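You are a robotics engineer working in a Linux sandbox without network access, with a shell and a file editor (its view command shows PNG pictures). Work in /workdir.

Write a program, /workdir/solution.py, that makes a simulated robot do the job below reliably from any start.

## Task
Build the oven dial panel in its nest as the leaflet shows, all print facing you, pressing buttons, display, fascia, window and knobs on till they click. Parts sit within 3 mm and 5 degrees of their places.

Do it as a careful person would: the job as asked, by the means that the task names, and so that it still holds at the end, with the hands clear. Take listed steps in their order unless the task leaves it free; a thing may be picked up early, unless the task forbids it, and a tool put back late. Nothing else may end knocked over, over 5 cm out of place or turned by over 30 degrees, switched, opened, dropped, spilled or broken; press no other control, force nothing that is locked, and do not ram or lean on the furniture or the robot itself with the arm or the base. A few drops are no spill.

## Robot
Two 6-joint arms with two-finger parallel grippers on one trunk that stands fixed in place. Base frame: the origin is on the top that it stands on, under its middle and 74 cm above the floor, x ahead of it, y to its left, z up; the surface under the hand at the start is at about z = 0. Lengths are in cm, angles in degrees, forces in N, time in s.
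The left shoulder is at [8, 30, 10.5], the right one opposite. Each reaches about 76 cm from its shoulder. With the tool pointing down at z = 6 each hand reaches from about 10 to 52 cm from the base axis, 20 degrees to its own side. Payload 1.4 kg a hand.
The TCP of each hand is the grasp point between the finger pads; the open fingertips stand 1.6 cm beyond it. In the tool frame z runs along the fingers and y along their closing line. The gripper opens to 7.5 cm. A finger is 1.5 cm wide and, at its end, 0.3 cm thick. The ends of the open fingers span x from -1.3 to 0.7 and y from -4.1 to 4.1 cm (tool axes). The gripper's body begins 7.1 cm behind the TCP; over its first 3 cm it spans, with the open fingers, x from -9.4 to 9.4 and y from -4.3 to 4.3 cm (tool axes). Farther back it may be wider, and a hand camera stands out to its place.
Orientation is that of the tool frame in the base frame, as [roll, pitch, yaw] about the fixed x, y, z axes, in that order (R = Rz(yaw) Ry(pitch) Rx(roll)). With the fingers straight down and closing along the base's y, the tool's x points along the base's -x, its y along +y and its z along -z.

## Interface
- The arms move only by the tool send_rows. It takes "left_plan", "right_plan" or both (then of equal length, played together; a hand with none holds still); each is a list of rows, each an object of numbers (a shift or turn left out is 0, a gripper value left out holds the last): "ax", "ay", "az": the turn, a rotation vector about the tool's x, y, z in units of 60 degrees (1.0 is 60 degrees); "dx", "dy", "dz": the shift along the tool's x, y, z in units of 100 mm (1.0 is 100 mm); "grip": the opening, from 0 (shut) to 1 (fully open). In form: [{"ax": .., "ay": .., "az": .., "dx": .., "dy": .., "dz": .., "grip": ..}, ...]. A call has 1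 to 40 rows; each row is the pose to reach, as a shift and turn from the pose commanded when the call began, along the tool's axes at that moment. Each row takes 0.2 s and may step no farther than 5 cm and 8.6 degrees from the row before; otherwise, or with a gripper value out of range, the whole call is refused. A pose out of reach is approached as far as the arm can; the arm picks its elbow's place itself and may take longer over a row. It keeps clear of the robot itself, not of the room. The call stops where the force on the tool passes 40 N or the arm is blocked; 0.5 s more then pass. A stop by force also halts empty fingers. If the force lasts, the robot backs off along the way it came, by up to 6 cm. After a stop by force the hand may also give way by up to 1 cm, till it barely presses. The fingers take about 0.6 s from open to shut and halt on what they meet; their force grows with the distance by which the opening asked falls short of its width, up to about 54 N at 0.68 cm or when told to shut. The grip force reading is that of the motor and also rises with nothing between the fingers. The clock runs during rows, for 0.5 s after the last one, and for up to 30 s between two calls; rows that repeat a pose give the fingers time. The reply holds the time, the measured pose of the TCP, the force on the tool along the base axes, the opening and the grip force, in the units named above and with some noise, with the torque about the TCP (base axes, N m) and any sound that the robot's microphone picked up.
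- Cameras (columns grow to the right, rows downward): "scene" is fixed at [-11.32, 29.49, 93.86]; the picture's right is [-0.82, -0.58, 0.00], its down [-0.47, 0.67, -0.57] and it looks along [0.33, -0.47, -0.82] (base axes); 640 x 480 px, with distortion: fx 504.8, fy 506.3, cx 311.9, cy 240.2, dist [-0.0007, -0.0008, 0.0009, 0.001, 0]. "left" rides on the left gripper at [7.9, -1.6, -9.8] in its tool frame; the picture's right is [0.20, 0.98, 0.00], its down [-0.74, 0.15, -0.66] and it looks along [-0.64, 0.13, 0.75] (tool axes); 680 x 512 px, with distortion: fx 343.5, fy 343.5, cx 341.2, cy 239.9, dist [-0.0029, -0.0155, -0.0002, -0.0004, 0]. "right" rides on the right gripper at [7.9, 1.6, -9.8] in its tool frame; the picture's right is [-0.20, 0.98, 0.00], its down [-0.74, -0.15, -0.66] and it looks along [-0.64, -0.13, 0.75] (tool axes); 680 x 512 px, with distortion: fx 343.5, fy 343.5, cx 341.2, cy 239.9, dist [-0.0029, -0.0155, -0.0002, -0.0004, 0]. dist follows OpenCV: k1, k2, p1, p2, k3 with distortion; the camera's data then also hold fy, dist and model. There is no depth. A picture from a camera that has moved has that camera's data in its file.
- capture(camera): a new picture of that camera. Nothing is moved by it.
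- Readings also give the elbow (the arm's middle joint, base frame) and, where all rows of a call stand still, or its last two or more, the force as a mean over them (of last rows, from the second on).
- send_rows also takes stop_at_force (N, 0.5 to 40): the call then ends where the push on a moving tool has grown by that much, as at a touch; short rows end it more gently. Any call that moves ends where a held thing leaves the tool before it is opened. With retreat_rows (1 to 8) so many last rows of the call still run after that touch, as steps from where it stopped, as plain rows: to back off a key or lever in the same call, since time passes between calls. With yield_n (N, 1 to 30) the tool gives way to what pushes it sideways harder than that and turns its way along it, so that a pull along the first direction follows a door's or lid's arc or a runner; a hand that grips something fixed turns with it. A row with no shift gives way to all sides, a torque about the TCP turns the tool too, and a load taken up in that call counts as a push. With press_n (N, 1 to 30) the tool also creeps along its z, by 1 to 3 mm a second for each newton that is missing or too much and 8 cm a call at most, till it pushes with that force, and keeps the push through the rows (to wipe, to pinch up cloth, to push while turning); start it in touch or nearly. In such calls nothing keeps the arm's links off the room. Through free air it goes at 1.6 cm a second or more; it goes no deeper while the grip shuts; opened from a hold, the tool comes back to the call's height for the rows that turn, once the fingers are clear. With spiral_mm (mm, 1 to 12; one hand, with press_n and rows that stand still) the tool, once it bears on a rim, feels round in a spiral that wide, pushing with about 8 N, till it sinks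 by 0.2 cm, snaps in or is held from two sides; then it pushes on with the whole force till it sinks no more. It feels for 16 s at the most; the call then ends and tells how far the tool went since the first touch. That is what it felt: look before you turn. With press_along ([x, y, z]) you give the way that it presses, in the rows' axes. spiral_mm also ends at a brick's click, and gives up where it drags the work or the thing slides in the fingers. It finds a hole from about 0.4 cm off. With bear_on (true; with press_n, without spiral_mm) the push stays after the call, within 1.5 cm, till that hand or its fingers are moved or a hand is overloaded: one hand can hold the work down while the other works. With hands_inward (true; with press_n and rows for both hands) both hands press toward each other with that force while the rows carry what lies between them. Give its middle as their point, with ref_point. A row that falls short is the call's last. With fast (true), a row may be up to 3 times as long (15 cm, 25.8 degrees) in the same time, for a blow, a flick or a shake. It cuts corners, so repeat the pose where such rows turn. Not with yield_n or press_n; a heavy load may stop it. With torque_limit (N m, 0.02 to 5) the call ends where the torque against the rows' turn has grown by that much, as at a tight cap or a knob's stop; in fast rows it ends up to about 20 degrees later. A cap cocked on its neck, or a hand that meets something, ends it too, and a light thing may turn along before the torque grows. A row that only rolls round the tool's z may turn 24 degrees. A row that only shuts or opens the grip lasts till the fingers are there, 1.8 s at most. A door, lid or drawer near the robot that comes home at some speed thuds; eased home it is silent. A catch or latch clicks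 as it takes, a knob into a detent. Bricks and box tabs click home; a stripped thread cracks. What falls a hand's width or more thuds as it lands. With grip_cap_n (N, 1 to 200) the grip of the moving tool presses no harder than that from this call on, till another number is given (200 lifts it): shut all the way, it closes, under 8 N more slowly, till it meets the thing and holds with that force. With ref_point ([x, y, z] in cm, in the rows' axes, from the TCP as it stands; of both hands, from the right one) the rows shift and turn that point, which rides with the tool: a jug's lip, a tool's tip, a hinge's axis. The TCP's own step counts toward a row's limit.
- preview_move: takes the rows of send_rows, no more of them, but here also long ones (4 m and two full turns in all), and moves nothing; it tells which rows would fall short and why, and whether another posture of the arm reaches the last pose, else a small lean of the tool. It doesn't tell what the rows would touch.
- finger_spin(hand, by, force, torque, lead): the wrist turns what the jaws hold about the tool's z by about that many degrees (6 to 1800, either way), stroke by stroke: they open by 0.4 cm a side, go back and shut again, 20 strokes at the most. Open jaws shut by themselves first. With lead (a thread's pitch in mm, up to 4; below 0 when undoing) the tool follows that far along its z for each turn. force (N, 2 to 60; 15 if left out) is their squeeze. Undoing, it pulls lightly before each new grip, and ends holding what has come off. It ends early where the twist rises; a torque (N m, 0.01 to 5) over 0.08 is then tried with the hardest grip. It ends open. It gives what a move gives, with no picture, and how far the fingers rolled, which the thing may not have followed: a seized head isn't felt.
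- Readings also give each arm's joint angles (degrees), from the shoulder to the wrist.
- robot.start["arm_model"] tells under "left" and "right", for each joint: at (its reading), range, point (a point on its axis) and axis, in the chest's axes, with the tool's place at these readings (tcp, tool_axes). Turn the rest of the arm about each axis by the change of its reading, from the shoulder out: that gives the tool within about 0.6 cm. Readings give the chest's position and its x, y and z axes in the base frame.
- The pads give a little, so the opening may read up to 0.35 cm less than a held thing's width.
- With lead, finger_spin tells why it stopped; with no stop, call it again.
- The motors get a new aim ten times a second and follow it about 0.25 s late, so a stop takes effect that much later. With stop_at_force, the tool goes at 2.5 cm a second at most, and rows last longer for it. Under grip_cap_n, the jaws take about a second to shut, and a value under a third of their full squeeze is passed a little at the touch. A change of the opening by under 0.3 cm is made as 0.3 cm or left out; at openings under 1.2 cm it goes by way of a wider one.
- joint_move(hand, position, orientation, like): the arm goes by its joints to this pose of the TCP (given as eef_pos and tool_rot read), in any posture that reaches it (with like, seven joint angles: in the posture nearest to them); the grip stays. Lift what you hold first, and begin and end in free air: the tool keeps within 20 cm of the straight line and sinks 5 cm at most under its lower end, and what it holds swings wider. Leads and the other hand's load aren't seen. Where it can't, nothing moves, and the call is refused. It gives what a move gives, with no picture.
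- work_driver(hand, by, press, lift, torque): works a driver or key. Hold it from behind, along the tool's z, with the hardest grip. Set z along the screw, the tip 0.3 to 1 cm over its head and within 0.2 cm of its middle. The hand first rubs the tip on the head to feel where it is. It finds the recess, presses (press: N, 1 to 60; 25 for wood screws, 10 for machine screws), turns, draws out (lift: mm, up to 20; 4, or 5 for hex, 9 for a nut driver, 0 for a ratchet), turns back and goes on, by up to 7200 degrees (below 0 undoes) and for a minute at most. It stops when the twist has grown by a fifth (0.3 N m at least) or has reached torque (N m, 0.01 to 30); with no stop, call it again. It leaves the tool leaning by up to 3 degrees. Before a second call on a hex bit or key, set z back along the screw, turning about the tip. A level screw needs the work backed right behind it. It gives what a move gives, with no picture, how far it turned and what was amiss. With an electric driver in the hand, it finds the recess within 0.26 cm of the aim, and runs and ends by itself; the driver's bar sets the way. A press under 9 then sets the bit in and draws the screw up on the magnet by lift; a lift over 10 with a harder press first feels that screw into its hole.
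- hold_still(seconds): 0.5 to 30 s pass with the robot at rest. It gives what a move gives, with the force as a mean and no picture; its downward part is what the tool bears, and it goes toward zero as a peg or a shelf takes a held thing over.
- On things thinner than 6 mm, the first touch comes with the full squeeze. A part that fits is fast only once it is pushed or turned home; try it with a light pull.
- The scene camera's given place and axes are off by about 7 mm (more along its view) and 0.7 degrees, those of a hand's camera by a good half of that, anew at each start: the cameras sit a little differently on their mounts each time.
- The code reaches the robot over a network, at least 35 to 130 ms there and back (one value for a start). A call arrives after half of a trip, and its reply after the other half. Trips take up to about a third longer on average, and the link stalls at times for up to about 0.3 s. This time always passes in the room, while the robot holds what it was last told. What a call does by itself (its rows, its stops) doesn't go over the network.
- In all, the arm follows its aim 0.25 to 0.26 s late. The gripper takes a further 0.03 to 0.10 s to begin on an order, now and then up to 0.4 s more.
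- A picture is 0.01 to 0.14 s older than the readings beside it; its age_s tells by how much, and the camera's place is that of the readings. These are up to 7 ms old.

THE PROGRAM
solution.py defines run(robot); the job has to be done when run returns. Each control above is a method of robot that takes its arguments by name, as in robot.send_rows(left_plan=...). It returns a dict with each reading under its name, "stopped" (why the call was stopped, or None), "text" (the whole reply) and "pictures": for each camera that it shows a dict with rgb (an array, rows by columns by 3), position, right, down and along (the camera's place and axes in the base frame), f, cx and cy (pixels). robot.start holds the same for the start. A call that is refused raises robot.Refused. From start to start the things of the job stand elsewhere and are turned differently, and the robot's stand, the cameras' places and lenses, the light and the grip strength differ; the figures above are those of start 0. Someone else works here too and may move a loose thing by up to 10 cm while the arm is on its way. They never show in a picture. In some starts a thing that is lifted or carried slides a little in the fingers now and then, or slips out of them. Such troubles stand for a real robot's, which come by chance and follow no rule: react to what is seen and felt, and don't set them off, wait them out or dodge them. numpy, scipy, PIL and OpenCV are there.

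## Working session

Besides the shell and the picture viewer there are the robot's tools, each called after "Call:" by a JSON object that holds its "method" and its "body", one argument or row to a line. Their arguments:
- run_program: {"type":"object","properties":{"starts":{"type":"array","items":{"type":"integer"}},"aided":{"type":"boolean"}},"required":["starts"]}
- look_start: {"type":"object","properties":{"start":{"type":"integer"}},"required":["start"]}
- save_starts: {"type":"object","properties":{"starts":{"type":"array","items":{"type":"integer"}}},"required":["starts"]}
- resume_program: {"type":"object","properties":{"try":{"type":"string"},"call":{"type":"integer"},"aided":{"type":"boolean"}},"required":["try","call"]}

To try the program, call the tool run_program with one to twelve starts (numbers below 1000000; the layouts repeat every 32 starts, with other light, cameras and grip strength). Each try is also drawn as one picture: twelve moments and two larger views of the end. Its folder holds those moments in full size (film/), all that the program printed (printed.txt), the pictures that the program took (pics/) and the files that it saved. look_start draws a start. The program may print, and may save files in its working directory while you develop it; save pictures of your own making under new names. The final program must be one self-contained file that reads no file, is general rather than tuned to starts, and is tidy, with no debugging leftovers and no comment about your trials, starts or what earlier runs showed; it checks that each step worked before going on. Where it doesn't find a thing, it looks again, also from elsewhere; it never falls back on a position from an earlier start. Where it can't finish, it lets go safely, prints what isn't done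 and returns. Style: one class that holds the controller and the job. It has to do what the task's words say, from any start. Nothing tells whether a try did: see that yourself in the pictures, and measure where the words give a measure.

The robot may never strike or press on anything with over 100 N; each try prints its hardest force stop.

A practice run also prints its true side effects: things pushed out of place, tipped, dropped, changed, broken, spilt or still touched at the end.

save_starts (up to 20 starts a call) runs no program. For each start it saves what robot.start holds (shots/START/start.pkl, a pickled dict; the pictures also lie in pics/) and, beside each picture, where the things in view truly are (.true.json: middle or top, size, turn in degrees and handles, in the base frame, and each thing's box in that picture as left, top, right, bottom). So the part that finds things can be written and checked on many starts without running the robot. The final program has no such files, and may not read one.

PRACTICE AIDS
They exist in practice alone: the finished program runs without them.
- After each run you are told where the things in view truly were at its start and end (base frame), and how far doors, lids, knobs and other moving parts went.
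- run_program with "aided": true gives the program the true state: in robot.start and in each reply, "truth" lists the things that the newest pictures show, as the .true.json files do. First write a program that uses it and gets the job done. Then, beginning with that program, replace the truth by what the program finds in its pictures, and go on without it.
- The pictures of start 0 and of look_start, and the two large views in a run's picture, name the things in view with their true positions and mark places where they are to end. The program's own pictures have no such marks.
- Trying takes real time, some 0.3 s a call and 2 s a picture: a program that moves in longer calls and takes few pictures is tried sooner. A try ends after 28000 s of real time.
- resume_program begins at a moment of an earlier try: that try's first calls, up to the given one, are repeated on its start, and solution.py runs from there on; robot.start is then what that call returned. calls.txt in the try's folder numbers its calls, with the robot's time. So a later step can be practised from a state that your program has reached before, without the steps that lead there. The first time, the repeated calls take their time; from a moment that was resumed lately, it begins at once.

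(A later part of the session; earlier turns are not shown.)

```bash
cd /workdir; cat src/f_move.py src/h_job.py
```

```text
    # ------------------------------------------------------------ moving

    def note(self, arm, reply):
        arm.joints = joints_for(arm.hand, read_tool(reply, arm.hand))
        arm.links = np.clip(arm.links, arm.joints - BACKLASH, arm.joints + BACKLASH)
        arm.opening = reply[arm.hand + "_gripper_width"]
        self.reply = reply
        self.snapped |= any(line.startswith("heard") and ("snap" in line or "click" in line)
                            for line in reply["text"].splitlines())

    def send(self, arm, rows, opening=None, may_stop=False):
        """Plays a list of joint commands, in calls that each turn the tool by less than half a turn."""
        if opening is not None:
            arm.grip = float(np.clip(opening / 7.5, 0, 1))
        while rows:
            twists = [to_twist(inverse(arm.aim) @ tool_pose(arm.hand, q)) for q in rows[:40]]
            twists = list(takewhile(lambda twist: np.linalg.norm(twist[3:]) < 150, twists))
            batch, rows = rows[:len(twists)], rows[len(twists):]
            plan = [dict(zip(ROW_KEYS, (twist / ROW_UNITS).tolist()), grip=arm.grip) for twist in twists]
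            reply = self.robot.send_rows(**{arm.hand + "_plan": plan})
            for q in batch:
                arm.links = np.clip(arm.links, q - 1.0, q + 1.0)
            self.note(arm, reply)
            stop = reply["stopped"] or next((key for key in reply if "out of reach" in key), None)
            arm.command = arm.joints if stop else batch[-1]
            arm.aim = tool_pose(arm.hand, arm.command)
            arm.adrift |= bool(stop)
            if arm.held and (arm.opening < arm.held.squeezed - 0.45 or "left the tool" in str(stop)):
                thing, arm.held = arm.held, None
                thing.last = apply(self.tool(arm), thing.grasp[:3, 3]) * [1, 1, 0]
                raise self.mishap(thing, "the %s slipped out of the fingers")
            leant, arm.leaning = arm.leaning, "leant on" in reply["text"]
            if stop and may_stop:
                return
            if stop or arm.leaning and not leant:
                arm.barred.append(batch[-1])
                raise Hitch("the arm met something: %s" % (stop or "it leant on it"))

    @staticmethod
    def along(postures):
        """Joint commands from the first posture through the others, in steps that a row may take."""
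        rows = []
        for start, goal in zip(postures, postures[1:]):
            move = goal - start
            way = np.abs(move) @ [0.9, 0.9, 0.8, 0.42, 0.3, 0.08]
            angle = np.abs([move[0], move[1:4].sum(), move[4], move[5]]).sum()
            rows += list(np.linspace(start, goal, int(max(way / 4.0, angle / 8.0)) + 2)[1:])
        return rows

    @staticmethod
    def lead(arm, way):
        """By how much commands have to run ahead for the joints to move this way."""
        radius = np.hypot(*(joint_frames(arm.hand, arm.joints)[3][:2, 3] - SHOULDER[arm.hand][:2]))
        play = PLAY + BACKLASH + np.array([0, 0.0165 * radius, 0, 0, 0, 0]) + np.where(way > 0, *arm.slack)
        return np.sign(way) * play

    def resync(self, arm):
        """After a stop the commanded pose is known only roughly; a move by joints sets it exactly."""
        reply = self.robot.joint_move(hand=arm.hand, position=arm.aim[:3, 3].tolist(),
                                      orientation=Rotation.from_matrix(arm.aim[:3, :3]).as_euler("xyz", True).tolist(),
                                      like=self.reply[arm.hand + "_joint angles"])
        self.note(arm, reply)
        arm.adrift = False

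    def steer(self, arm, path, moving):
        """Moves some joints along a path. One that falls short gets more lead next time, one that overshoots less."""
        move = path[-1] - arm.links
        rows = [np.where(moving, links + self.lead(arm, move), arm.joints) for links in path]
        self.send(arm, self.along([arm.command, *rows, rows[-1]]))
        short = moving * np.sign(move) * (path[-1] + np.sign(move) * BACKLASH - arm.joints)
        arm.slack = np.clip(arm.slack + np.array([move > 0, move < 0]) * np.clip(0.6 * short, -0.2, 0.3), -0.4, 0.8)

    def glide(self, arm, goal, step=0.6):
        """Moves the tool along a straight line."""
        start = self.tool(arm)
        twist = to_twist(inverse(start) @ goal)
        count = int(max(np.linalg.norm(twist[:3]) / step, np.linalg.norm(twist[3:]) / 4)) + 1
        path = [self.links_for(arm, start @ to_pose(twist * (i + 1) / count), -1.0) for i in range(count)]
        if any(links is None for links in path):
            raise Hitch("a straight move is out of reach")
        self.steer(arm, path, abs(path[-1] - arm.links) > 0.1)

    def settle(self, arm, goal, point, half_length, tolerance):
        """Brings a point of the tool to its place by small moves of as few joints as will do; returns their number."""
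        weights = np.array([1, 1, 0.5, 0.04, 0.04, max(0.02, np.radians(half_length))])
        for moves in range(8):
            frames = self.frames(arm, arm.links)
            at = apply(frames[-1], point)
            error = weights * np.append(apply(goal, point) - at, to_twist(goal @ inverse(frames[-1]))[3:])
            if np.linalg.norm(error) < tolerance:
                break
            slope, options = weights[:, None] * (adjoint(shift(*-at)) @ joint_twists(frames)), []
            for moving in map(np.array, list(product((False, True), repeat=6))[1:]):
                move = np.linalg.lstsq(slope * moving, error, rcond=1e-6)[0]
                left = np.sum((slope @ move - error) ** 2) + np.sum((0.09 * slope * moving) ** 2)
                options.append((left, move, moving))
            _, move, moving = min(options, key=lambda option: option[0])
            self.steer(arm, [arm.links + move], moving)
        return moves

    def push(self, arm, goal, point, force, rubs=()):
        """Commands a pose of the tool, and beyond it as far as gives a downward force at a point of the tool.

        Each of the `rubs` adds a force along x and y and a torque (N m) about z, for one row.
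        """
        links = self.posture(arm, goal)
        frames = self.frames(arm, links)
        slope = adjoint(shift(*-apply(frames[-1], point))) @ joint_twists(frames)
        loads = np.array([(x, y, -force, 0, 0, torque) for x, y, torque in ((0, 0, 0), *rubs, (0, 0, 0))])
        beyond = np.hstack([np.degrees(loads[:, :3] / 100), loads[:, 3:]]) @ slope / STIFFNESS
        commands = [links + some + self.lead(arm, some) * np.minimum(abs(some), 1) for some in beyond]
        self.send(arm, self.along([*np.linspace(arm.command, commands[0], 4), *commands[1:], commands[-1]]),
                  may_stop=True)

    def ease(self, arm):
        """Takes the push off. What remains of it bends the arm a little."""
        self.send(arm, self.along([*np.linspace(arm.command, arm.joints, 4), arm.joints]))
        self.send(arm, [arm.joints] * 2)
        self.doubt[arm.drift, arm.drift] += DRIFT / 3

    def set_fingers(self, arm, opening):
        self.send(arm, [arm.command] * 4, opening)

    @staticmethod
    def hand_points(opening):
        """Points on the outside of the gripper and its camera, in the tool's frame."""
        finger = np.array([[0.33, 0.03, 1.6], [0.33, 0.2, 1.55], [-0.75, 0.03, 1.2], [-0.75, 0.25, 1.2],
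                           [0.7, 0.03, 1.35], [0.7, 0.38, 0.95], [0.7, 0.55, 0], [-1.3, 0.3, 0.6], [-1.9, 0.03, -0.1],
                           [-1.9, 0.4, -0.1], [0.7, 0.76, -1.25], [-3, 0.3, -1.25], [0.7, 1.6, -3.2],
                           [-5.15, 0.3, -3.7], [0.7, 2.4, -5.2], [-8, 2.4, -6.6], [-3, 2.4, -6.6]])
        finger[:, 1] += opening / 2
        body = [*product((-9.4, -4, 1), (-4.6, 0, 4.6), (-7.1,)), *product((6.5, 9.5), (-4, 4), (-8.3,)),
                *product((11,), (-4, 4), (-10.1,)), *product((-9.4, -1), (-3, 3), (-13, -18))]
        return np.vstack([finger, finger * [1, -1, 1], body])

    def arm_points(self, arm, links, points):
        """Where points of the tool, and those of the wrist and the forearm, are in a posture."""
        frames = self.frames(arm, links)
        return np.vstack([apply(frames[-1], points), apply(frames[3], WRIST_POINTS), apply(frames[2], FOREARM_POINTS)])

    @staticmethod
    def outline_points(kind):
        """Points round the foot of a thing, in its own frame."""
        if kind.round:
            return np.column_stack([circle(0, 0, kind.width, 8), np.full(8, kind.low)])
        xs = np.linspace(-kind.length / 2, kind.length / 2, int(kind.length / 2) + 2)
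        return np.array(list(product(xs, (-kind.width / 2, 0, kind.width / 2), (kind.low,))))

    def obstacles(self, *but):
        solids = list(FIXTURES)
        for thing in self.known(*but):
            solids += moved(plain(thing.kind.body), thing.pose).solids
        return solids

    def clearance(self, arm, links, points, solids):
        """The least distance of the arm, with these points of its tool, from the table and the solids."""
        points = self.arm_points(arm, links, points)
        return min(distances(points, solids).min(), points[:, 2].min())

    @staticmethod
    def elbow_room(arm, tool):
        """How much nearer the hand may come to either shoulder before the robot holds it off."""
        gaps = []
        for hand, shoulder in SHOULDER.items():
            point, radius, top = ((0, 0, -8), 12.6, 16) if hand == arm.hand else ((-4.4, 0, -10), 17.0, 45)
            x, y, z = apply(tool, point) - [*shoulder[:2], top]
            gaps.append(np.linalg.norm([x, y, max(z, 0)]) - radius)
        return min(gaps)

    def raised(self, arm, links, height, up=Z):
        """A posture with the tool higher, and drawn in where that is out of reach."""
        pose = self.tool(arm, links)
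        inward = unit(np.append(SHOULDER[arm.hand][:2] - pose[:2, 3], 0))
        options = (self.links_for(arm, shift(*(height * (up + back * inward))) @ pose, 0.0)
                   for back in (0, 0.25, 0.5, 1, 2))
        return next((option for option in options if option is not None), links)

    def rise(self, arm, height):
        up = Z if arm.held else upward(self.tool(arm))
        self.glide(arm, self.tool(arm, self.raised(arm, arm.links, height, up)))

    def routes(self, arm, start, goal, clear):
        """Postures to pass on the way from one to another: direct, higher, and then by ever wider detours."""
        yield []
        for height in (1.5, 3, 5, 7):
            yield [self.raised(arm, start, height), self.raised(arm, goal, height)]
        chance = np.random.default_rng(0)
        low, high = np.maximum(JOINT_LOW + 3, [-180, -30, 25, -90, -90, -180]), np.minimum(JOINT_HIGH - 3, 140)
        for width in np.linspace(0.2, 1.5, 400):
            up, down = (self.raised(arm, q, chance.uniform(1, 7)) for q in (start, goal))
            shares = np.sort(chance.uniform(0, 1, (chance.integers(1, 3), 1)), 0)
            noise = width * (chance.normal(0, 1, (len(shares), 6)) * [10, 20, 20, 12, 12, 40] - [0, 20, 0, 0, 0, 0])
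            noise[:, 3] -= noise[:, 1] + noise[:, 2]
            vias = np.clip(up + shares * (down - up) + noise, low, high)
            if all(map(clear, vias)):
                yield [up, *vias, down]

    def travel(self, arm, goal, opening=None):
        """Goes to a posture by the first route that keeps clear of everything."""
        for other in self.arms:
            if other is not arm and not other.parked:
                self.park(other)
        if arm.adrift:
            self.resync(arm)
        points = self.hand_points(arm.opening if opening is None else max(opening, arm.opening))
        if arm.held:
            load = np.vstack([self.outline_points(arm.held.kind), box_corners(arm.held.kind)])
            points = np.vstack([points, apply(arm.held.grasp, load)])
        solids, start, best = self.obstacles() + LOW_THINGS, arm.command, (-np.inf, None)
        ends = np.array([self.tool(arm, q)[:3, 3] for q in (start, goal)])
        tight = np.array([self.clearance(arm, q, points, solids) for q in (start, goal)])
        for route in self.routes(arm, start, goal, lambda q: self.clearance(arm, q, points, solids) > 3):
            rows = self.along([start, *np.repeat([*route, goal], 2, 0)])
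            poses = np.array([self.tool(arm, q) for q in rows])
            needed = np.minimum(3, (tight - 0.4 + np.linalg.norm(poses[:, None, :3, 3] - ends, axis=2) / 5).min(1))
            spare = min(self.clearance(arm, q, points, solids) - gap for q, gap in zip(rows, needed))
            room = [self.elbow_room(arm, pose) for pose in poses]
            spare = min(spare, min(room) - min(0, room[0], room[-1]) + 0.5)
            best = max(best, (spare, rows), key=lambda option: option[0])
            if spare > 0:
                break
        if best[0] < -1.5:
            raise Hitch("no clear route")
        arm.parked, arm.slack = False, arm.slack / 2
        self.spare = best[0]  # DEV
        self.send(arm, best[1] + [goal], opening)

    def park(self, arm):
        side = 1 if arm.hand == "left" else -1
        others = [other for other in self.arms if other is not arm]
        was, others[0].parked = others[0].parked, True
        self.travel(arm, np.array([40.0 * side, -10, 88, 85, 0, 0]))
        arm.parked, others[0].parked = True, was

    # ------------------------------------------------------------ taking, setting down and seating

    def posture(self, arm, tool):
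        links = self.links_for(arm, tool, 0.5)
        if links is None:
            raise Hitch("a place is out of reach")
        return links

    def examine(self, arm, thing):
        """Looks at a loose part from near by, and finds it there anew."""
        shot = self.look(arm)
        result = self.seek(shot, thing, thing.pose, 0.6, 240)
        thing.result = result  # DEV
        if result.share < (0.3 if thing.kind.round else 0.45) or result.count < 13:
            self.refuted.append((thing.name, thing.pose[:2, 3]))
            if sum(name == thing.name for name, _ in self.refuted) > 1:
                raise self.mishap(thing, "the %s again isn't where it was")
            raise Hitch("the %s isn't where it was" % thing.name)
        self.accept(shot, thing, result)

    def take(self, thing, pick):
        """Grips a part and lifts it. False if it lies so differently that the grip has to be planned anew."""
        arm, grip = pick.arm, pick.grip

        def goal(height):
            """The grip, drawn up between the fingers."""
            pose = thing.pose @ pick.turn
            return shift(*(height * upward(pose @ grip.shut))) @ pose @ grip.pose

        opening = min(grip.width + 1.5, 7.5)
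        self.travel(arm, self.posture(arm, shift(z=3.0) @ goal(0)), opening)
        self.examine(arm, thing)
        change = to_twist(inverse(pick.pose) @ thing.pose)
        if (np.linalg.norm(change[:3]) > 1.5 or np.linalg.norm(change[3:]) > 15
                or self.hold_cost(arm, goal(0), self.hand_points(opening - 0.5), self.obstacles(thing), 2.0) is None):
            return False
        self.glide(arm, goal(1.8))
        if not self.measure(self.look(arm), thing):
            self.examine(arm, thing)
        self.settle(arm, goal(1.6), TIPS, grip.width / 2, 0.2)
        self.glide(arm, goal(0))
        if self.above(arm, goal(0), TIPS) > 0.6:
            raise self.mishap(thing, "the fingers met something over the %s")
        self.settle(arm, goal(0), TIPS, grip.width / 2, 0.07)
        self.set_fingers(arm, 0.0)
        if not grip.width - 0.5 < arm.opening < grip.width + 0.2 + grip.skew / 25:
            raise self.mishap(thing, "the fingers missed the %s")
        # Shutting centres the part between the pads and squares it to them.
        thing.pose = thing.pose @ pick.turn
        slope, lever = self.relation(arm, arm.links, thing), adjoint(grip.pose @ shift(*TIPS))
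        off = to_twist(inverse(thing.pose @ grip.pose) @ self.tool(arm)) * [1, 0, 1, 0, 1, 0]
        thing.taken = thing.grasp = inverse(grip.shut @ to_pose(off))
        seating = spread(*[0.05 + grip.skew / 80] * 3, 0.7 + grip.skew / 2, 2.5, 0.7 + grip.skew / 2)
        thing.taken_doubt = slope @ self.doubt @ slope.T / 2 + lever @ seating @ lever.T
        thing.slid_doubt = thing.taken_doubt + lever @ spread(0.25, 0, 0.3, 0, 8, 0) @ lever.T
        thing.pick, thing.squeezed = pick, arm.opening
        arm.held, thing.pose = thing, None
        self.rise(arm, 5.0 if thing.kind.fallen else 3.0)
        thing.kind = thing.kind if grip.onto else KINDS[thing.name]
        return True

    def above(self, arm, goal, point):
        """How much higher a point of the tool is than at the goal."""
        return (apply(self.tool(arm), point) - apply(goal, point))[2]

    def lower(self, arm, goal, point, stages):
        """Lowers the tool toward a pose, to these heights over it, till something bears it; returns its last height."""
        for stage in stages:
            slack = arm.slack
            for _ in range(2):  # friction in the joints may hold the tool back once
                self.glide(arm, shift(z=stage) @ goal, 0.3)
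                left = self.above(arm, goal, point)
                self.staged(arm, goal, point, stage)  # DEV
                if left < stage + 0.2:
                    break
            else:
                arm.slack = slack
                break
        return left

    def release(self, arm, room):
        """Opens the fingers and lifts them clear."""
        thing, arm.held = arm.held, None
        self.put(thing, self.tool(arm) @ thing.grasp, spread(0.3, 0.3, 0.2, 3, 3, 3))
        self.set_fingers(arm, thing.pick.grip.width + room)
        self.rise(arm, 5.0 if thing.kind.fallen else 3.0)

    def set_down(self, arm, pose):
        thing = arm.held
        thing.moves += 1
        self.travel(arm, self.posture(arm, shift(z=3.0) @ pose @ inverse(thing.grasp)))
        self.look(arm)
        self.glide(arm, shift(z=1.2) @ pose @ inverse(thing.grasp))
        self.lower(arm, pose @ inverse(thing.grasp), TIPS, (0.4, -0.1))
        self.ease(arm)
        self.release(arm, 1.5)
        self.examine(arm, thing)

    def jostle_board(self):
        """A push may shift the board a little on its posts."""
        if self.board.seat is not None:
            self.loosen(self.board, spread(0.04, 0.04, 0.01, 0, 0, 0.15))

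    def insert(self, arm, step, turned):
        """Pushes the held part into its seat, trying beside it till it goes down and, if it is to, clicks."""
        thing, kind = arm.held, arm.held.kind

        def goal(height, offset=(0, 0)):
            return self.seat_of(step) @ turned @ shift(z=height) @ inverse(thing.grasp) @ shift(*offset)

        def foot():
            return apply(thing.grasp, [0, 0, kind.low])

        hover = self.hover_height(thing, step)
        self.travel(arm, self.posture(arm, goal(hover)))
        self.look(arm)
        self.glide(arm, goal(hover - 0.5))
        for offset in SEARCH:
            self.glide(arm, goal(kind.entry + 0.7, offset))
            for _ in range(3):
                if not {"nest", "board"} & set(self.look(arm).shows):
                    raise Hitch("the panel can't be seen")
                if not self.settle(arm, goal(kind.entry + 0.55, offset), foot(), kind.length / 2, 0.08):
                    break
            # Going straight down, the joints keep their way, so each stage makes up for the errors of the last.
            tool = self.tool(arm)
            home = shift(*(apply(goal(0, offset), foot()) - apply(tool, foot()))) @ tool
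            stages = [kind.entry + 0.25, *np.arange(kind.entry - 0.05, kind.tight, -0.6), kind.tight - 0.1]
            self.snapped = False
            left = self.lower(arm, home, foot(), stages)
            if kind.rubbed and 0.15 < left < 1.4:
                self.push(arm, shift(z=left - 0.3) @ home, foot(), 6, RUBS)
                left = self.above(arm, home, foot())
            for force in (8, 15, 22, 30) if kind.clicks else (6, 12)[:1 + (left > 0.15)]:
                if not self.snapped and not arm.adrift and (force < 20 or left < 0.25):
                    self.push(arm, shift(z=max(left - 0.3, min(left, 0.1))) @ home, foot(), force)
                    left = self.above(arm, home, foot())
            self.ease(arm)
            if self.above(arm, goal(0), foot()) > 0.15:
                self.look(arm)
            if self.snapped == kind.clicks and self.above(arm, goal(0), foot()) < (0.4 if kind.clicks else 0.25):
                return
            self.rise(arm, kind.entry + 1.2 - self.above(arm, goal(0), foot()))
            self.jostle_board()
            if arm.adrift:
                self.resync(arm)
        raise Hitch("the %s doesn't go in" % thing.name)

    def height_seen(self, arm, thing, step, turned):
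        """How far above its seat a picture shows a part, or None if it doesn't show it there."""
        tip = 8 / max(thing.kind.length, 4)
        for again in (False, True):
            if again:
                self.rise(arm, 2.0)
            thing.pose = None
            shot = self.look(arm)
            self.put(thing, self.seat_of(step) @ turned, spread(0.07, 0.07, 0.4, 1.5, tip, tip), self.named[step.base])
            expected = self.expect(shot, thing)
            result = fit_well(shot.view, thing.kind.carried, expected.pose, expected.doubt)
            thing.result = result  # DEV
            self.kept(shot, thing)  # DEV
            if result.share > 0.33:
                self.learn(expected, result)
                return (inverse(self.seat_of(step)) @ thing.pose)[2, 3]
        return None

    def seat(self, arm, step, turned):
        """Fits the held part, lets go, and checks that it is home."""
        thing = arm.held
        self.insert(arm, step, turned)
        self.release(arm, 0.6)
        height = self.height_seen(arm, thing, step, turned)
        home = thing.kind.clicks if height is None else height < (0.7 if thing.kind.clicks else 0.35)
        if not home:
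            raise self.mishap(thing, "the %s isn't in its seat")
        self.add_to_panel(thing, step)

    def add_to_panel(self, thing, step):
        """Makes a fitted part one with the landmark that it sits on. To the other landmark it only hides things."""
        base = self.named[step.base]
        play = spread(0.07, 0.07, 0.05, 0.4, 0.15, 0.3) if thing is self.board else np.zeros((6, 6))
        self.put(thing, base.pose @ inverse(base.seat) @ step.seat, play, base)
        thing.seat = step.seat
        for landmark in (self.nest, self.board):
            if landmark.seat is not None and landmark is not thing:
                shape = moved(thing.kind.fitted, inverse(landmark.seat) @ step.seat)
                shows = landmark is base and thing is not self.board
                landmark.shape = joined([landmark.shape, shape if shows else plain(shape)])
        self.jostle_board()
        self.steps.pop(0)

    # ------------------------------------------------------------ the job

    def advance(self):
        """Takes one part, and seats it or sets it down in a better place."""
        step = self.steps[0]
        way = self.plan(step)
        if self.take(way.thing, way.pick):
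            if way.seats:
                self.seat(way.pick.arm, step, way.place.turn)
            else:
                self.set_down(way.pick.arm, way.place.pose @ way.place.turn)

    def withdraw(self, arm):
        """Lifts a hand clear, sets down what it holds, and parks it."""
        if not arm.held and arm.grip == 0 and arm.opening > 0.3:
            self.set_fingers(arm, arm.opening + 1.0)
        if self.tool(arm)[2, 3] < 11:
            self.rise(arm, 5.0)
        if arm.held:
            way = self.detour(arm.held, [arm.held.pick])
            place = way.place if way else arm.held.pick
            self.set_down(arm, place.pose @ place.turn)
        self.park(arm)

    def clear_hands(self):
        for arm in self.arms:
            if not arm.parked:
                self.withdraw(arm)

    def build(self):
        """Works through the leaflet's steps. After a hitch it surveys the table anew and goes on from what it finds."""
        for arm in self.arms:
            self.find_mount(arm, self.robot.start["pictures"][arm.hand])
        troubles = Hitch, self.robot.Refused, np.linalg.LinAlgError
        lost, tries, reason = True, 0, None
        while self.steps and tries < 12:
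            left = len(self.steps)
            try:
                if lost:
                    self.survey()
                lost = False
                self.advance()
            except troubles as hitch:
                lost, reason = True, hitch
                self.hitched(hitch)  # DEV
            tries = tries + 1 if len(self.steps) == left else 0
        for _ in range(3):
            try:
                self.clear_hands()
            except troubles:
                continue
        if self.steps:
            print("Not fitted: %s (%s)." % (", ".join(step.name for step in self.steps), reason))


def run(robot):
    PanelBuilder(robot).build()
```

```bash
cd /workdir; cat src/e_map.py; cat dev/mock.py
```

```text
# ---------------------------------------------------------------- the controller and the job

HANDS = ("left", "right")
HOME = np.array([0.0, 25.0, 75.0, 80.0, 0.0, 0.0])
OFFSETS = spread(0.8, 0.8, 1.4, 2.8, 1.6, 2.5)
DRIFT = spread(0.2, 0.3, 0.3, 0.5, 0.35, 0.3)
BACKLASH = np.array([0.19, 0.0, 0.0, 0.1, 0.07, 0.0])  # between a joint's reading and its link
PLAY = np.array([0.29, 0.1, 0.52, 0.44, 0.39, 0.37])  # by which friction holds a joint short of its command
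STIFFNESS = np.radians([80.0, 80.0, 80.0, 10.0, 10.0, 10.0])  # N m a degree
TIPS = np.array([0.0, 0.0, 1.2])
SWEEPS = (((8, 72, 85, -26, 90), (-55, -25, 5, 35, 65)), ((8, 72, 85, 26, -90), (-85, -60, -35, -10, 15, 40)),
          ((10, 65, 85, 0, 0), (-80, -55, -30, -5, 20, 45, 70)))
SEARCH = ((0, 0), (0, 0), (0.14, 0), (-0.14, 0), (0, 0.12), (0, -0.12), (0.28, 0), (-0.28, 0),
          *product((0.17, -0.17), repeat=2))
RUBS = [min(1, i / 10, (33 - i) / 4) * np.array([5.5 * np.cos(i * np.pi / 4), 5.5 * np.sin(i * np.pi / 4),
                                                 0.32 * np.sin(i * 0.55)]) for i in range(1, 33)]
ROW_KEYS, ROW_UNITS = ("dx", "dy", "dz", "ax", "ay", "az"), (10, 10, 10, 60, 60, 60)
NEARBY = (6, 8, 12, 20, 20, 25)  # postures that differ by less are likely to meet the same obstacle
FIXTURES = [*block(circle(-2, 0, 17, 8), 0, 90, ANY, show="").solids,
            *(block(circle(*at[:2], 12, 8), 0, 16, ANY, show="").solids[0] for at in SHOULDER.values()),
            *(bulk(*at[:2], 8, 21, 0, 0.6).solids[0] for at in SHOULDER.values())]
WRIST_POINTS = [*product((4, 9.8), (-3, 3), (-10.4, -4.4)), *product((-3.5, 3.5), (-3.5, 3.5), (3,))]
FOREARM_POINTS = [(x, y, z) for x in (5, 11, 17) for y in (-3, 3) for z in (3, 9)]
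LOW_THINGS = bulk(0, 0, 400, 400, -9, 2.0).solids  # what may lie anywhere on the table


def sag(q):
    """By how much the arm's weight bends it at the shoulder, more than at home."""
    return np.array([0, 0.65 * (np.sin(np.radians(q[1])) - np.sin(np.radians(HOME[1]))), 0, 0, 0, 0])


def cheapest(options):
    return min(filter(None, options), key=lambda option: option.cost, default=None)


class Hitch(Exception):
    """Something didn't go as planned."""


class PanelBuilder:
    """Finds the parts, keeps track of them and of the arms' true places, and builds the panel.

    One Kalman filter holds the pose of each thing and the errors of each arm's readings: offsets of
    the joints, a drift of them that changes with the posture, and a shift of the whole arm.
    """

    def __init__(self, robot):
        self.robot, self.reply = robot, robot.start
        self.things = [Record(name=name, kind=kind, shape=kind.shape, pose=None, seat=None, last=None, moves=0)
                       for name, kind in KINDS.items() for _ in range(kind.count)]
        for i, thing in enumerate(self.things):
            thing.slot = slice(30 + 6 * i, 36 + 6 * i)
        self.named = {thing.name: thing for thing in self.things}
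        self.nest, self.board = self.named["nest"], self.named["board"]
        self.nest.seat = np.eye(4)
        self.steps, self.snapped, self.refuted = list(STEPS), False, []
        self.doubt = np.zeros((self.things[-1].slot.stop,) * 2)
        self.arms = [self.make_arm(hand, 15 * i) for i, hand in enumerate(HANDS)]

    def make_arm(self, hand, first):
        aim, picture = read_tool(self.reply, hand), self.reply["pictures"][hand]
        q, mount = joints_for(hand, aim), inverse(aim) @ read_camera(picture)
        arm = Record(hand=hand, aim=aim, command=q, joints=q, links=q, seen_at=q, slack=np.zeros((2, 6)),
                     given_mount=mount, mount=mount, gains=make_view(picture).gains, errors=np.zeros(15),
                     slot=slice(first, first + 15), drift=slice(first + 6, first + 12),
                     opening=self.reply[hand + "_gripper_width"], grip=1.0, held=None, parked=True, adrift=False,
                     leaning=False, barred=[])
        # The errors nearly cancel at the tool's home.
        mix = np.eye(15)
        mix[12:, :6] = -(adjoint(shift(*-tool_pose(hand, HOME)[:3, 3])) @ joint_twists(joint_frames(hand, HOME)))[:3]
        self.doubt[arm.slot, arm.slot] = mix @ block_diag(OFFSETS, DRIFT, spread(0.4, 0.4, 0.4)) @ mix.T
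        arm.surprise = mix @ block_diag(OFFSETS / 8, DRIFT, spread(0.3, 0.3, 0.3)) @ mix.T
        return arm

    @staticmethod
    def mishap(thing, what):
        """A hitch after which a part may lie anyhow."""
        thing.kind = FALLEN[thing.name]
        return Hitch(what % thing.name)

    # ------------------------------------------------------------ knowing where things are

    def known(self, *but):
        return [thing for thing in self.things if thing.pose is not None and all(thing is not other for other in but)]

    def loose(self, *but):
        return [thing for thing in self.known(*but) if thing.kind.grips and thing.seat is None]

    @staticmethod
    def frames(arm, links):
        """The true frames of the joints and the tool at these readings."""
        base, true = shift(*arm.errors[12:]), links + sag(links) + arm.errors[:6] + arm.errors[6:12]
        return [base @ frame for frame in joint_frames(arm.hand, true)]

    def tool(self, arm, links=None):
        return self.frames(arm, arm.links if links is None else links)[-1]

    @staticmethod
    def links_for(arm, pose, margin=3.0):
        """The readings at which the tool truly has this pose, or None if it is out of reach."""
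        true = joints_for(arm.hand, shift(*-arm.errors[12:]) @ pose)
        q = true - arm.errors[:6] - arm.errors[6:12]
        q -= sag(q - sag(q))
        within = (np.minimum(q, true) > JOINT_LOW + margin) & (q < JOINT_HIGH - margin)
        return q if within.all() else None

    def camera(self, shot):
        return self.tool(shot.arm, shot.links) @ shot.arm.mount

    @staticmethod
    def make_shot(arm, picture):
        joints = joints_for(arm.hand, read_camera(picture) @ inverse(arm.given_mount))
        view = make_view(picture, arm.gains)
        arm.gains = view.gains
        cover_gripper(view, arm.hand, arm.mount, arm.opening)
        return Record(arm=arm, view=view, links=np.clip(arm.links, joints - BACKLASH, joints + BACKLASH))

    @staticmethod
    def find_mount(arm, picture):
        """Measures where the camera truly sits, from the outline of the open fingers."""
        guess = inverse(arm.given_mount)
        lever = adjoint(arm.given_mount)
        result = fit_widely(make_view(picture, arm.gains), finger_shape(arm.opening), guess,
                            lever @ spread(0.22, 0.22, 0.42, 0.3, 0.3, 0.3) @ lever.T)
        if result.share > 0.25:
            arm.mount = inverse(result.pose)
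        arm.mount_share = result.share  # DEV

    def attend(self, shot):
        """Lets the arm's drift change with the posture of this shot."""
        arm = shot.arm
        keep = np.exp(-np.linalg.norm(shot.links - arm.seen_at) / 40)
        arm.seen_at = shot.links
        arm.errors[6:12] *= keep
        self.doubt[arm.drift] *= keep
        self.doubt[:, arm.drift] *= keep
        self.doubt[arm.drift, arm.drift] += (1 - keep ** 2) * DRIFT

    def relation(self, arm, links, thing):
        """How the filter's errors move a thing relative to the hand, in the thing's frame."""
        slope = np.zeros((6, len(self.doubt)))
        slope[:, thing.slot] = np.eye(6)
        twists = joint_twists(self.frames(arm, links))
        slope[:, arm.slot] = -np.hstack([twists, twists, np.eye(6, 3)])
        return adjoint(inverse(thing.pose)) @ slope

    def expect(self, shot, thing):
        slope = self.relation(shot.arm, shot.links, thing)
        doubt = slope @ self.doubt @ slope.T + spread(0.015, 0.015, 0.03, 0.2, 0.1, 0.05)
        return Record(pose=inverse(self.camera(shot)) @ thing.pose, slope=slope, doubt=doubt)

    def learn(self, expected, result):
        """Updates the filter with a fit. The samples of a fit err together, so they count for less."""
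        prior, information = np.linalg.inv(expected.doubt), result.information / 4
        pull = (prior + result.information) @ to_twist(inverse(expected.pose) @ result.pose) / 4
        after = np.linalg.inv(prior + information)
        gain = self.doubt @ expected.slope.T @ prior
        step = gain @ after @ pull
        self.doubt -= gain @ (expected.doubt - after) @ gain.T
        self.doubt = (self.doubt + self.doubt.T) / 2
        for arm in self.arms:
            arm.errors += step[arm.slot]
        for thing in self.known():
            thing.pose = thing.pose @ to_pose(adjoint(inverse(thing.pose)) @ step[thing.slot])

    def put(self, thing, pose, doubt, base=None):
        """Starts a thing's record afresh; its doubt is counted from its base, if it has one."""
        self.doubt[thing.slot] = self.doubt[base.slot] if base else 0
        self.doubt[:, thing.slot] = self.doubt[:, base.slot] if base else 0
        thing.pose = pose
        self.loosen(thing, doubt)

    def loosen(self, thing, doubt):
        self.doubt[thing.slot, thing.slot] += adjoint(thing.pose) @ doubt @ adjoint(thing.pose).T

    def view_for(self, shot, thing):
        """A shot's view less the loose parts that may hide a thing."""
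        view, eye = shot.view, inverse(self.camera(shot))
        for other in self.loose(thing):
            if thing.name in GROUND + other.kind.lies_on or thing.seat is not None:
                view = blanked(view, other.kind, eye @ other.pose)
        return view

    def measure(self, shot, thing):
        """Fits a thing where it is expected. True if it is there, False if not, None if it can't be seen."""
        arm, view, expected = shot.arm, self.view_for(shot, thing), self.expect(shot, thing)
        result = fit_well(view, thing.shape, expected.pose, expected.doubt)
        if thing is self.nest and 0 < result.share < 0.6:  # the filter may be too sure of the arm
            slope = expected.slope[:, arm.slot]
            other = fit_well(view, thing.shape, expected.pose, expected.doubt + slope @ arm.surprise @ slope.T)
            if other.share > 0.5 and other.count > max(1.3 * result.count, 150):
                self.doubt[arm.slot, arm.slot] += arm.surprise
                expected, result = self.expect(shot, thing), other
                self.surprised(shot, other)  # DEV
        thing.result = result  # DEV
        if result.samples < 25:
            return None
        if result.share < (0.28 if thing.kind.round else 0.42):
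            return False
        self.learn(expected, result)
        return True

    @staticmethod
    def lookalikes(kind, anyhow):
        """Turns that leave a thing's outline much as it is; if it may lie anyhow, also those that upset it."""
        turns = [np.eye(4)]
        for upset in kind.upsets if anyhow else ():
            rolls = kind.round and abs(upset[2, 2]) < 0.5
            turns += [turn(Z, yaw) @ shift(*-upset[:3, 3]) @ upset for yaw in range(0, 360, 30 if rolls else 360)]
        middle, yaws = shift(z=kind.low / 2), (0, 180) if kind.keyed else (0,)
        return [middle @ turned @ inverse(middle) @ turn(Z, yaw) for turned, yaw in product(turns, yaws)]

    def seek(self, shot, thing, pose, wide, effort, anyhow=False):
        """Fits a thing within about `wide` of a pose, whichever way round. The filter stays as it is."""
        kind, view, camera, tasks = thing.kind, self.view_for(shot, thing), self.camera(shot), []
        for turned, leans in product(self.lookalikes(kind, anyhow), sorted({kind.leans, KINDS[thing.name].leans})):
            trial = Record(pose=pose @ turned, slot=thing.slot)
            slope = self.relation(shot.arm, shot.links, trial)[:, :30]
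            slope[:2] = 0
            up = np.append(unit((camera - trial.pose)[:3, 3]) @ trial.pose[:3, :3] if kind.fallen else Z, np.zeros(3))
            lever = adjoint(inverse(trial.pose) @ shift(*trial.pose[:3, 3]) @ turn(Z, yaw_of(trial.pose)))
            yaw = 0.1 if kind.round and abs(trial.pose[2, 2]) > 0.5 else 4.0 if kind.length > 10 else 10.0
            doubt = (lever @ spread(wide * (1.5 if kind.length > 10 else 1.0), wide, 0.01, *leans, yaw) @ lever.T
                     + np.outer(up, up) * kind.raised[1] ** 2 + slope @ self.doubt[:30, :30] @ slope.T)
            task = view, thing.shape, inverse(camera) @ trial.pose, doubt
            fits = [fit_widely(view, thing.shape, task[2] @ turn(X, lean), task[3])
                    for lean in ((0, -22, 22) if thing.name == "display" else (0,))]
            tasks.append((*task, max(fits, key=lambda f: f.merit)))

        def appeal(result):
            found = camera @ result.pose
            if kind.fallen:  # with its print out of view, it is taken to point the way it was thought to
                return result.merit * (1 + 0.05 * found[:3, 0] @ pose[:3, 0])
            slant = 0.6 * (thing.name == "display")  # its pins make it lean toward its lower edge
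            return result.merit * (1 + slant * min(0, found[2, 1]))

        tasks.sort(key=lambda task: -appeal(task[-1]))
        return max((polish(*task, effort) for task in tasks[:4]), key=appeal)

    def ground(self, x, y):
        """The height of what a part would stand on at this place."""
        heights = np.arange(0.025, 6, 0.05)
        solids = self.obstacles(self.named["leaflet"], *self.loose())
        inside = distances(np.column_stack([np.tile([x, y], (len(heights), 1)), heights]), solids) < 0
        return heights[inside].max(initial=-0.025) + 0.025

    def accept(self, shot, thing, result):
        """Enters a fit as the thing's new place: flat on the ground if that fits as well."""
        kind, pose = thing.kind, self.camera(shot) @ result.pose
        level, stance = settled(kind, pose)
        lever, yaw = adjoint(inverse(stance)), 0.1 if kind.round and abs(stance[2, 2]) > 0.5 else 40
        flat = self.ground(*level[:2, 3]) if kind.length < 10 else 0.0, 0.03, np.divide(kind.leans, 15)
        askew = kind.fallen and not kind.round and bool(sorted(apply(pose, box_corners(kind))[:, 2])[3] > flat[0] + 0.8)
        for height, rise, leans in (flat, (*kind.raised, kind.leans))[askew or not kind.flat:]:
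            self.put(thing, shift(z=height) @ level @ stance, lever @ spread(20, 20, rise, *leans, yaw) @ lever.T)
            expected = self.expect(shot, thing)
            task = self.view_for(shot, thing), thing.shape, expected.pose, expected.doubt
            again = polish(*task, fit(*task, (6, 4, 3), result.pose), 50)
            if again.merit > (0.4 if kind.round else 0.72) * result.merit:
                break
        self.learn(expected, again)

    def spots(self, shots, kind):
        """The likeliest places of a kind of thing by its colours: not on known things, but those it may lie on."""
        found = []
        for shot in shots:
            free, eye = np.ones_like(shot.view.free), inverse(self.camera(shot))
            for other in self.known():
                corners = np.maximum(apply(other.pose, box_corners(other.kind)), [-999, -999, 0])
                cover(shot.view, free, apply(eye, corners), 0, 2 * (other.name in kind.lies_on))
            found += [(*one, shot) for one in spot(shot.view, self.camera(shot), kind, free * shot.view.free)]
        return sorted(found, key=lambda one: -one[0])[:12]

    def trust(self, thing, pose):
        """Less for each time that a thing turned out not to be at this place."""
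        return 0.4 ** sum(name == thing.name and np.hypot(*(at - pose[:2, 3])) < 1.5 for name, at in self.refuted)

    def likenesses(self, thing, shots, wary):
        """Ranked fits of a thing in single shots. If wary, one from afar has to be good to be sure."""
        kind, finds = thing.kind, []
        for looks in [kind, altered(kind, **kind.askew)] if kind.askew else [kind]:
            for colour, pose, shot in self.spots(shots, looks):
                far, trust = np.linalg.norm((self.camera(shot) - pose)[:3, 3]) > 27, self.trust(thing, pose)
                faint = kind.length > 10 or thing.name == "knob" and not far
                bar = (0.12 if faint else 0.17) * (1.7 if wary and far else 1.0)
                if all(colour * trust * 0.8 / bar > other.rank for other in finds):
                    result = self.seek(shot, thing, pose, 0.3 + kind.length / 20, 30 if far else 100, kind.fallen)
                    score = colour * result.share ** 2 / bar
                    finds.append(Record(sure=score > 1 and not (far and kind.fallen), rank=score * trust, shot=shot,
                                        result=result, at=pose[:3, 3]))
                    finds[-1].colour, finds[-1].share = colour, result.share  # DEV
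        return finds

    def agreements(self, thing, shots):
        """Fits of a long part that has fallen, ranked by how well all the shots bear them out."""
        finds, loose = [], np.linalg.inv(spread(2, 2, 2, 15, 15, 15))
        views = [self.view_for(shot, thing) for shot in shots]
        for _, pose, shot in self.spots(shots, thing.kind)[:9]:
            result = self.seek(shot, thing, pose, 1.6, 30, True)
            for _ in range(2):
                pose = self.camera(shot) @ result.pose
                doubt = np.linalg.inv(result.information / 4 + loose) + spread(0.3, 0.3, 0.3, 1, 1, 1)
                fits = [fit(view, thing.shape, inverse(self.camera(other)) @ pose, doubt, (8, 5, 3))
                        for view, other in zip(views, shots)]
                result, shot = max(zip(fits, shots), key=lambda pair: pair[0].merit)
            count, samples, merit = np.sum([(one.count, one.samples, one.merit) for one in fits], 0)
            finds.append(Record(sure=count > 0.45 * samples, rank=merit * self.trust(thing, pose), shot=shot,
                                result=result, at=pose[:3, 3]))
            finds[-1].colour, finds[-1].share = merit / 100, count / max(samples, 1)  # DEV
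        return finds

    def find(self, thing, shots, wary=False):
        """Searches shots for a thing whose place is unknown, and returns hints of where it may be."""
        jointly = thing.kind.fallen and thing.kind.length > 10
        finds = self.agreements(thing, shots) if jointly else self.likenesses(thing, shots, wary)
        finds.sort(key=lambda find: -find.rank)
        thing.best = Record(colour=finds[0].colour, share=finds[0].share) if finds else Record(colour=0, share=0)  # DEV
        self.finds = finds  # DEV
        if finds and finds[0].sure:
            self.attend(finds[0].shot)
            self.accept(finds[0].shot, thing, finds[0].result)
            for shot in shots:
                if shot is not finds[0].shot:
                    self.attend(shot)
                    self.measure(shot, thing)
        return [find.at for i, find in enumerate(finds)
                if all(np.linalg.norm(find.at - other.at) > 5 for other in finds[:i])]

    def find_leaflet(self, thing, shots):
        """Searches for the leaflet by its lower part: paper inside its edges, the table outside."""
        kind, lean = thing.kind, turn(X, 60)
        rim = [((x, 0), (0, -1)) for x in np.linspace(-17, 17, 12)]
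        rim += [((side * kind.length / 2, y), (side, 0)) for side in (-1, 1) for y in (1, 3, 5, 7)]
        offsets = np.array([-2.2, -1.2, -0.4, 0.4, 1.2, 2.2])
        points = np.array([(*(np.array(at) + offset * np.array(out)), 0) for at, out in rim for offset in offsets])
        points = np.maximum(apply(lean, points), [-999, -999, 0])
        poses = np.array([shift(x, y) @ turn(Z, yaw) for x in np.arange(14, 32) + self.nest.pose[0, 3] - 4
                          for y in np.arange(-15, 15.1, 1.2) + self.nest.pose[1, 3] for yaw in range(-108, -71, 3)])
        points, scores = points @ poses[:, :3, :3].transpose(0, 2, 1) + poses[:, None, :3, 3], 0
        for shot in shots:
            tones = tone(shot.view.rgb)
            paper = np.float32((likeness(tones, kind.colours) - likeness(tones, [TABLE])) * shot.view.free)
            seen = sample(paper, project(shot.view, apply(inverse(self.camera(shot)), points)))
            scores = scores - seen @ np.sign(np.tile(offsets, len(rim)))
        thing.best = Record(colour=scores.max() / 100, share=0)  # DEV
        if scores.max() > 20:
            self.put(thing, poses[scores.argmax()] @ lean @ shift(y=kind.width / 2), np.zeros((6, 6)))
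"""Dry run of the job with ideal vision: python mock.py STATE.pkl|start ..."""
import sys,os,pickle,time,zlib
os.makedirs('/tmp/mock',exist_ok=True); os.chdir('/tmp/mock')
exec(compile(open('/workdir/solution.py').read(),'/workdir/solution.py','exec'))
class Refused(Exception): pass
class Mock:
    Refused=Refused
    def __init__(s,pic): s.pic=pic; s.aim={}; s.q={}; s.open={'left':0,'right':0}; s.low=99
    def reply(s,text=''):
        r=dict(stopped=None,text=text,clock=0)
        for h in HANDS:
            T=tool_pose(h,s.q[h]); r[h+'_eef_pos']=T[:3,3]; r[h+'_tool_rot']=Rotation.from_matrix(T[:3,:3]).as_euler('xyz',True); r[h+'_gripper_width']=s.open[h]; r[h+'_wrist_force']=0; r[h+'_joint angles']=[0]*7
        return r
    def send_rows(s,**k):
        (key,plan),=k.items(); h=key[:-5]; prev=a=s.aim[h]; arm=s.b.arms[h=='right']
        for row in plan:
            T=a@to_pose(np.array([row[k]*v for k,v in zip(ROW_KEYS,ROW_UNITS)])); d=to_twist(inverse(prev)@T); prev=T
            assert np.linalg.norm(d[:3])<=5 and np.linalg.norm(d[3:])<=8.6,d
            q=joints_for(h,T); assert q is not None; pl=PLAY+[0,.0165*np.hypot(*(joint_frames(h,q)[3][:2,3]-SHOULDER[h][:2])),0,0,0,0]; s.q[h]=np.clip(s.q[h],q-pl,q+pl)
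        s.aim[h]=T; g=plan[-1]['grip']*7.5; names=[f.name for f in traceback.extract_stack()]
        if g>0 or not arm.held: s.open[h]=g
        if g==0 and 'take' in names and not arm.held: s.open[h]=s.width-.1
        return s.reply('heard: snap' if 'push' in names and s.b.steps[0].name not in('plate','spacer','board') else '')
    def capture(s,camera):
        p=dict(s.pic); arm=s.b.arms[camera=='right']; C=tool_pose(camera,s.q[camera])@arm.given_mount
        p.update(position=C[:3,3],right=C[:3,0],down=C[:3,1],along=C[:3,2]); return dict(pictures={camera:p})
P=PanelBuilder; FULL=os.environ.get('FULL')
def fake(pose): return Record(pose=pose,share=.9,count=99.,information=np.zeros((6,6)))
def patch():
    P.measure=lambda self,shot,t:True
    P.seek=lambda self,shot,t,pose,w,e:fake(inverse(self.camera(shot))@pose)
    P.accept=lambda self,shot,t,r:None; P.height_seen=lambda self,arm,t,step,turned:(setattr(t,"pose",self.seat_of(step)),0.0)[1]
    if not FULL: P.measure_held=lambda self,shot:None
    wrap('take',lambda self,t,pick:setattr(M,'width',pick.grip.width))
def from_survey(s):
    L=pickle.load(open(f'/workdir/runs/010_start{s}/log.pkl','rb')); start=dict(L[0][3]); start['pictures']={'left':L[0][2],'right':L[1][2]}
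    b=P(Record(start=start)); shots=[]; b.calls=0; b.surveying=True
    for tag,h,p,r,t in L:
        arm=b.arms[h=='right']; arm.opening=r[h+'_gripper_width']; arm.links=joints_for(h,read_tool(r,h))
        if tag=='start': b.find_mount(arm,p)
        elif tag!='open': shots.append(b.make_shot(arm,p))
    for th in b.things: b.find_leaflet(th,shots) if th.name=='leaflet' else b.find(th,shots)
    for arm in b.arms: arm.command=arm.joints=arm.links; arm.aim=tool_pose(arm.hand,arm.links); arm.grip=0
    b.calls=s; save(b); b.surveying=False
if __name__=='__main__':
    LOGF=open('pre.txt','w')
    for a in sys.argv[1:]:
        if a.isdigit() and not os.path.exists(f'state{a}.pkl'): from_survey(int(a))
    patch(); save=lambda s:None
    pic=pickle.load(open('/workdir/shots/0/start.pkl','rb'))['pictures']['left']
    for a in sys.argv[1:]:
        M=Mock(pic); b=P.__new__(P); load(b,f'state{a}.pkl' if a.isdigit() else a); M.start=dict(pictures=dict(left=0,right=0)); b.robot=c=Counting(M); c.b=M.b=b; b.calls=0; b.surveying=False
        w=b.named["window"]; w.pose=w.pose@turn(Z,180*(yaw_of(w.pose)>0)) if w.pose is not None else None
        for arm in b.arms: M.aim[arm.hand]=arm.aim; M.q[arm.hand]=arm.joints
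        b.find_mount=lambda *a:1; b.survey=b.clear_hands; T0=time.time(); tag=a if a.isdigit() else a.split('start')[1].split('/')[0]; LOGF=open(f'log{tag}.txt','w'); NOTES.clear(); REC.clear(); MAX_HITCHES=2
        try: b.build()
        except Exception as e: str(e)=="hitches" or print(traceback.format_exc()[-700:])
        L=open(f'log{tag}.txt').read().split('\n')
        print(tag,'calls',b.calls,'t %.0f'%(time.time()-T0),NOTES,'relays',[L[i-k].split()[1] for i,l in enumerate(L) if l.startswith('  set down') for k in [next(k for k in range(50) if L[i-k].startswith('  take '))]],'max cost',max(float(l.split('cost')[1].split()[0]) for l in L if l.startswith('  take ')),flush=True)
```

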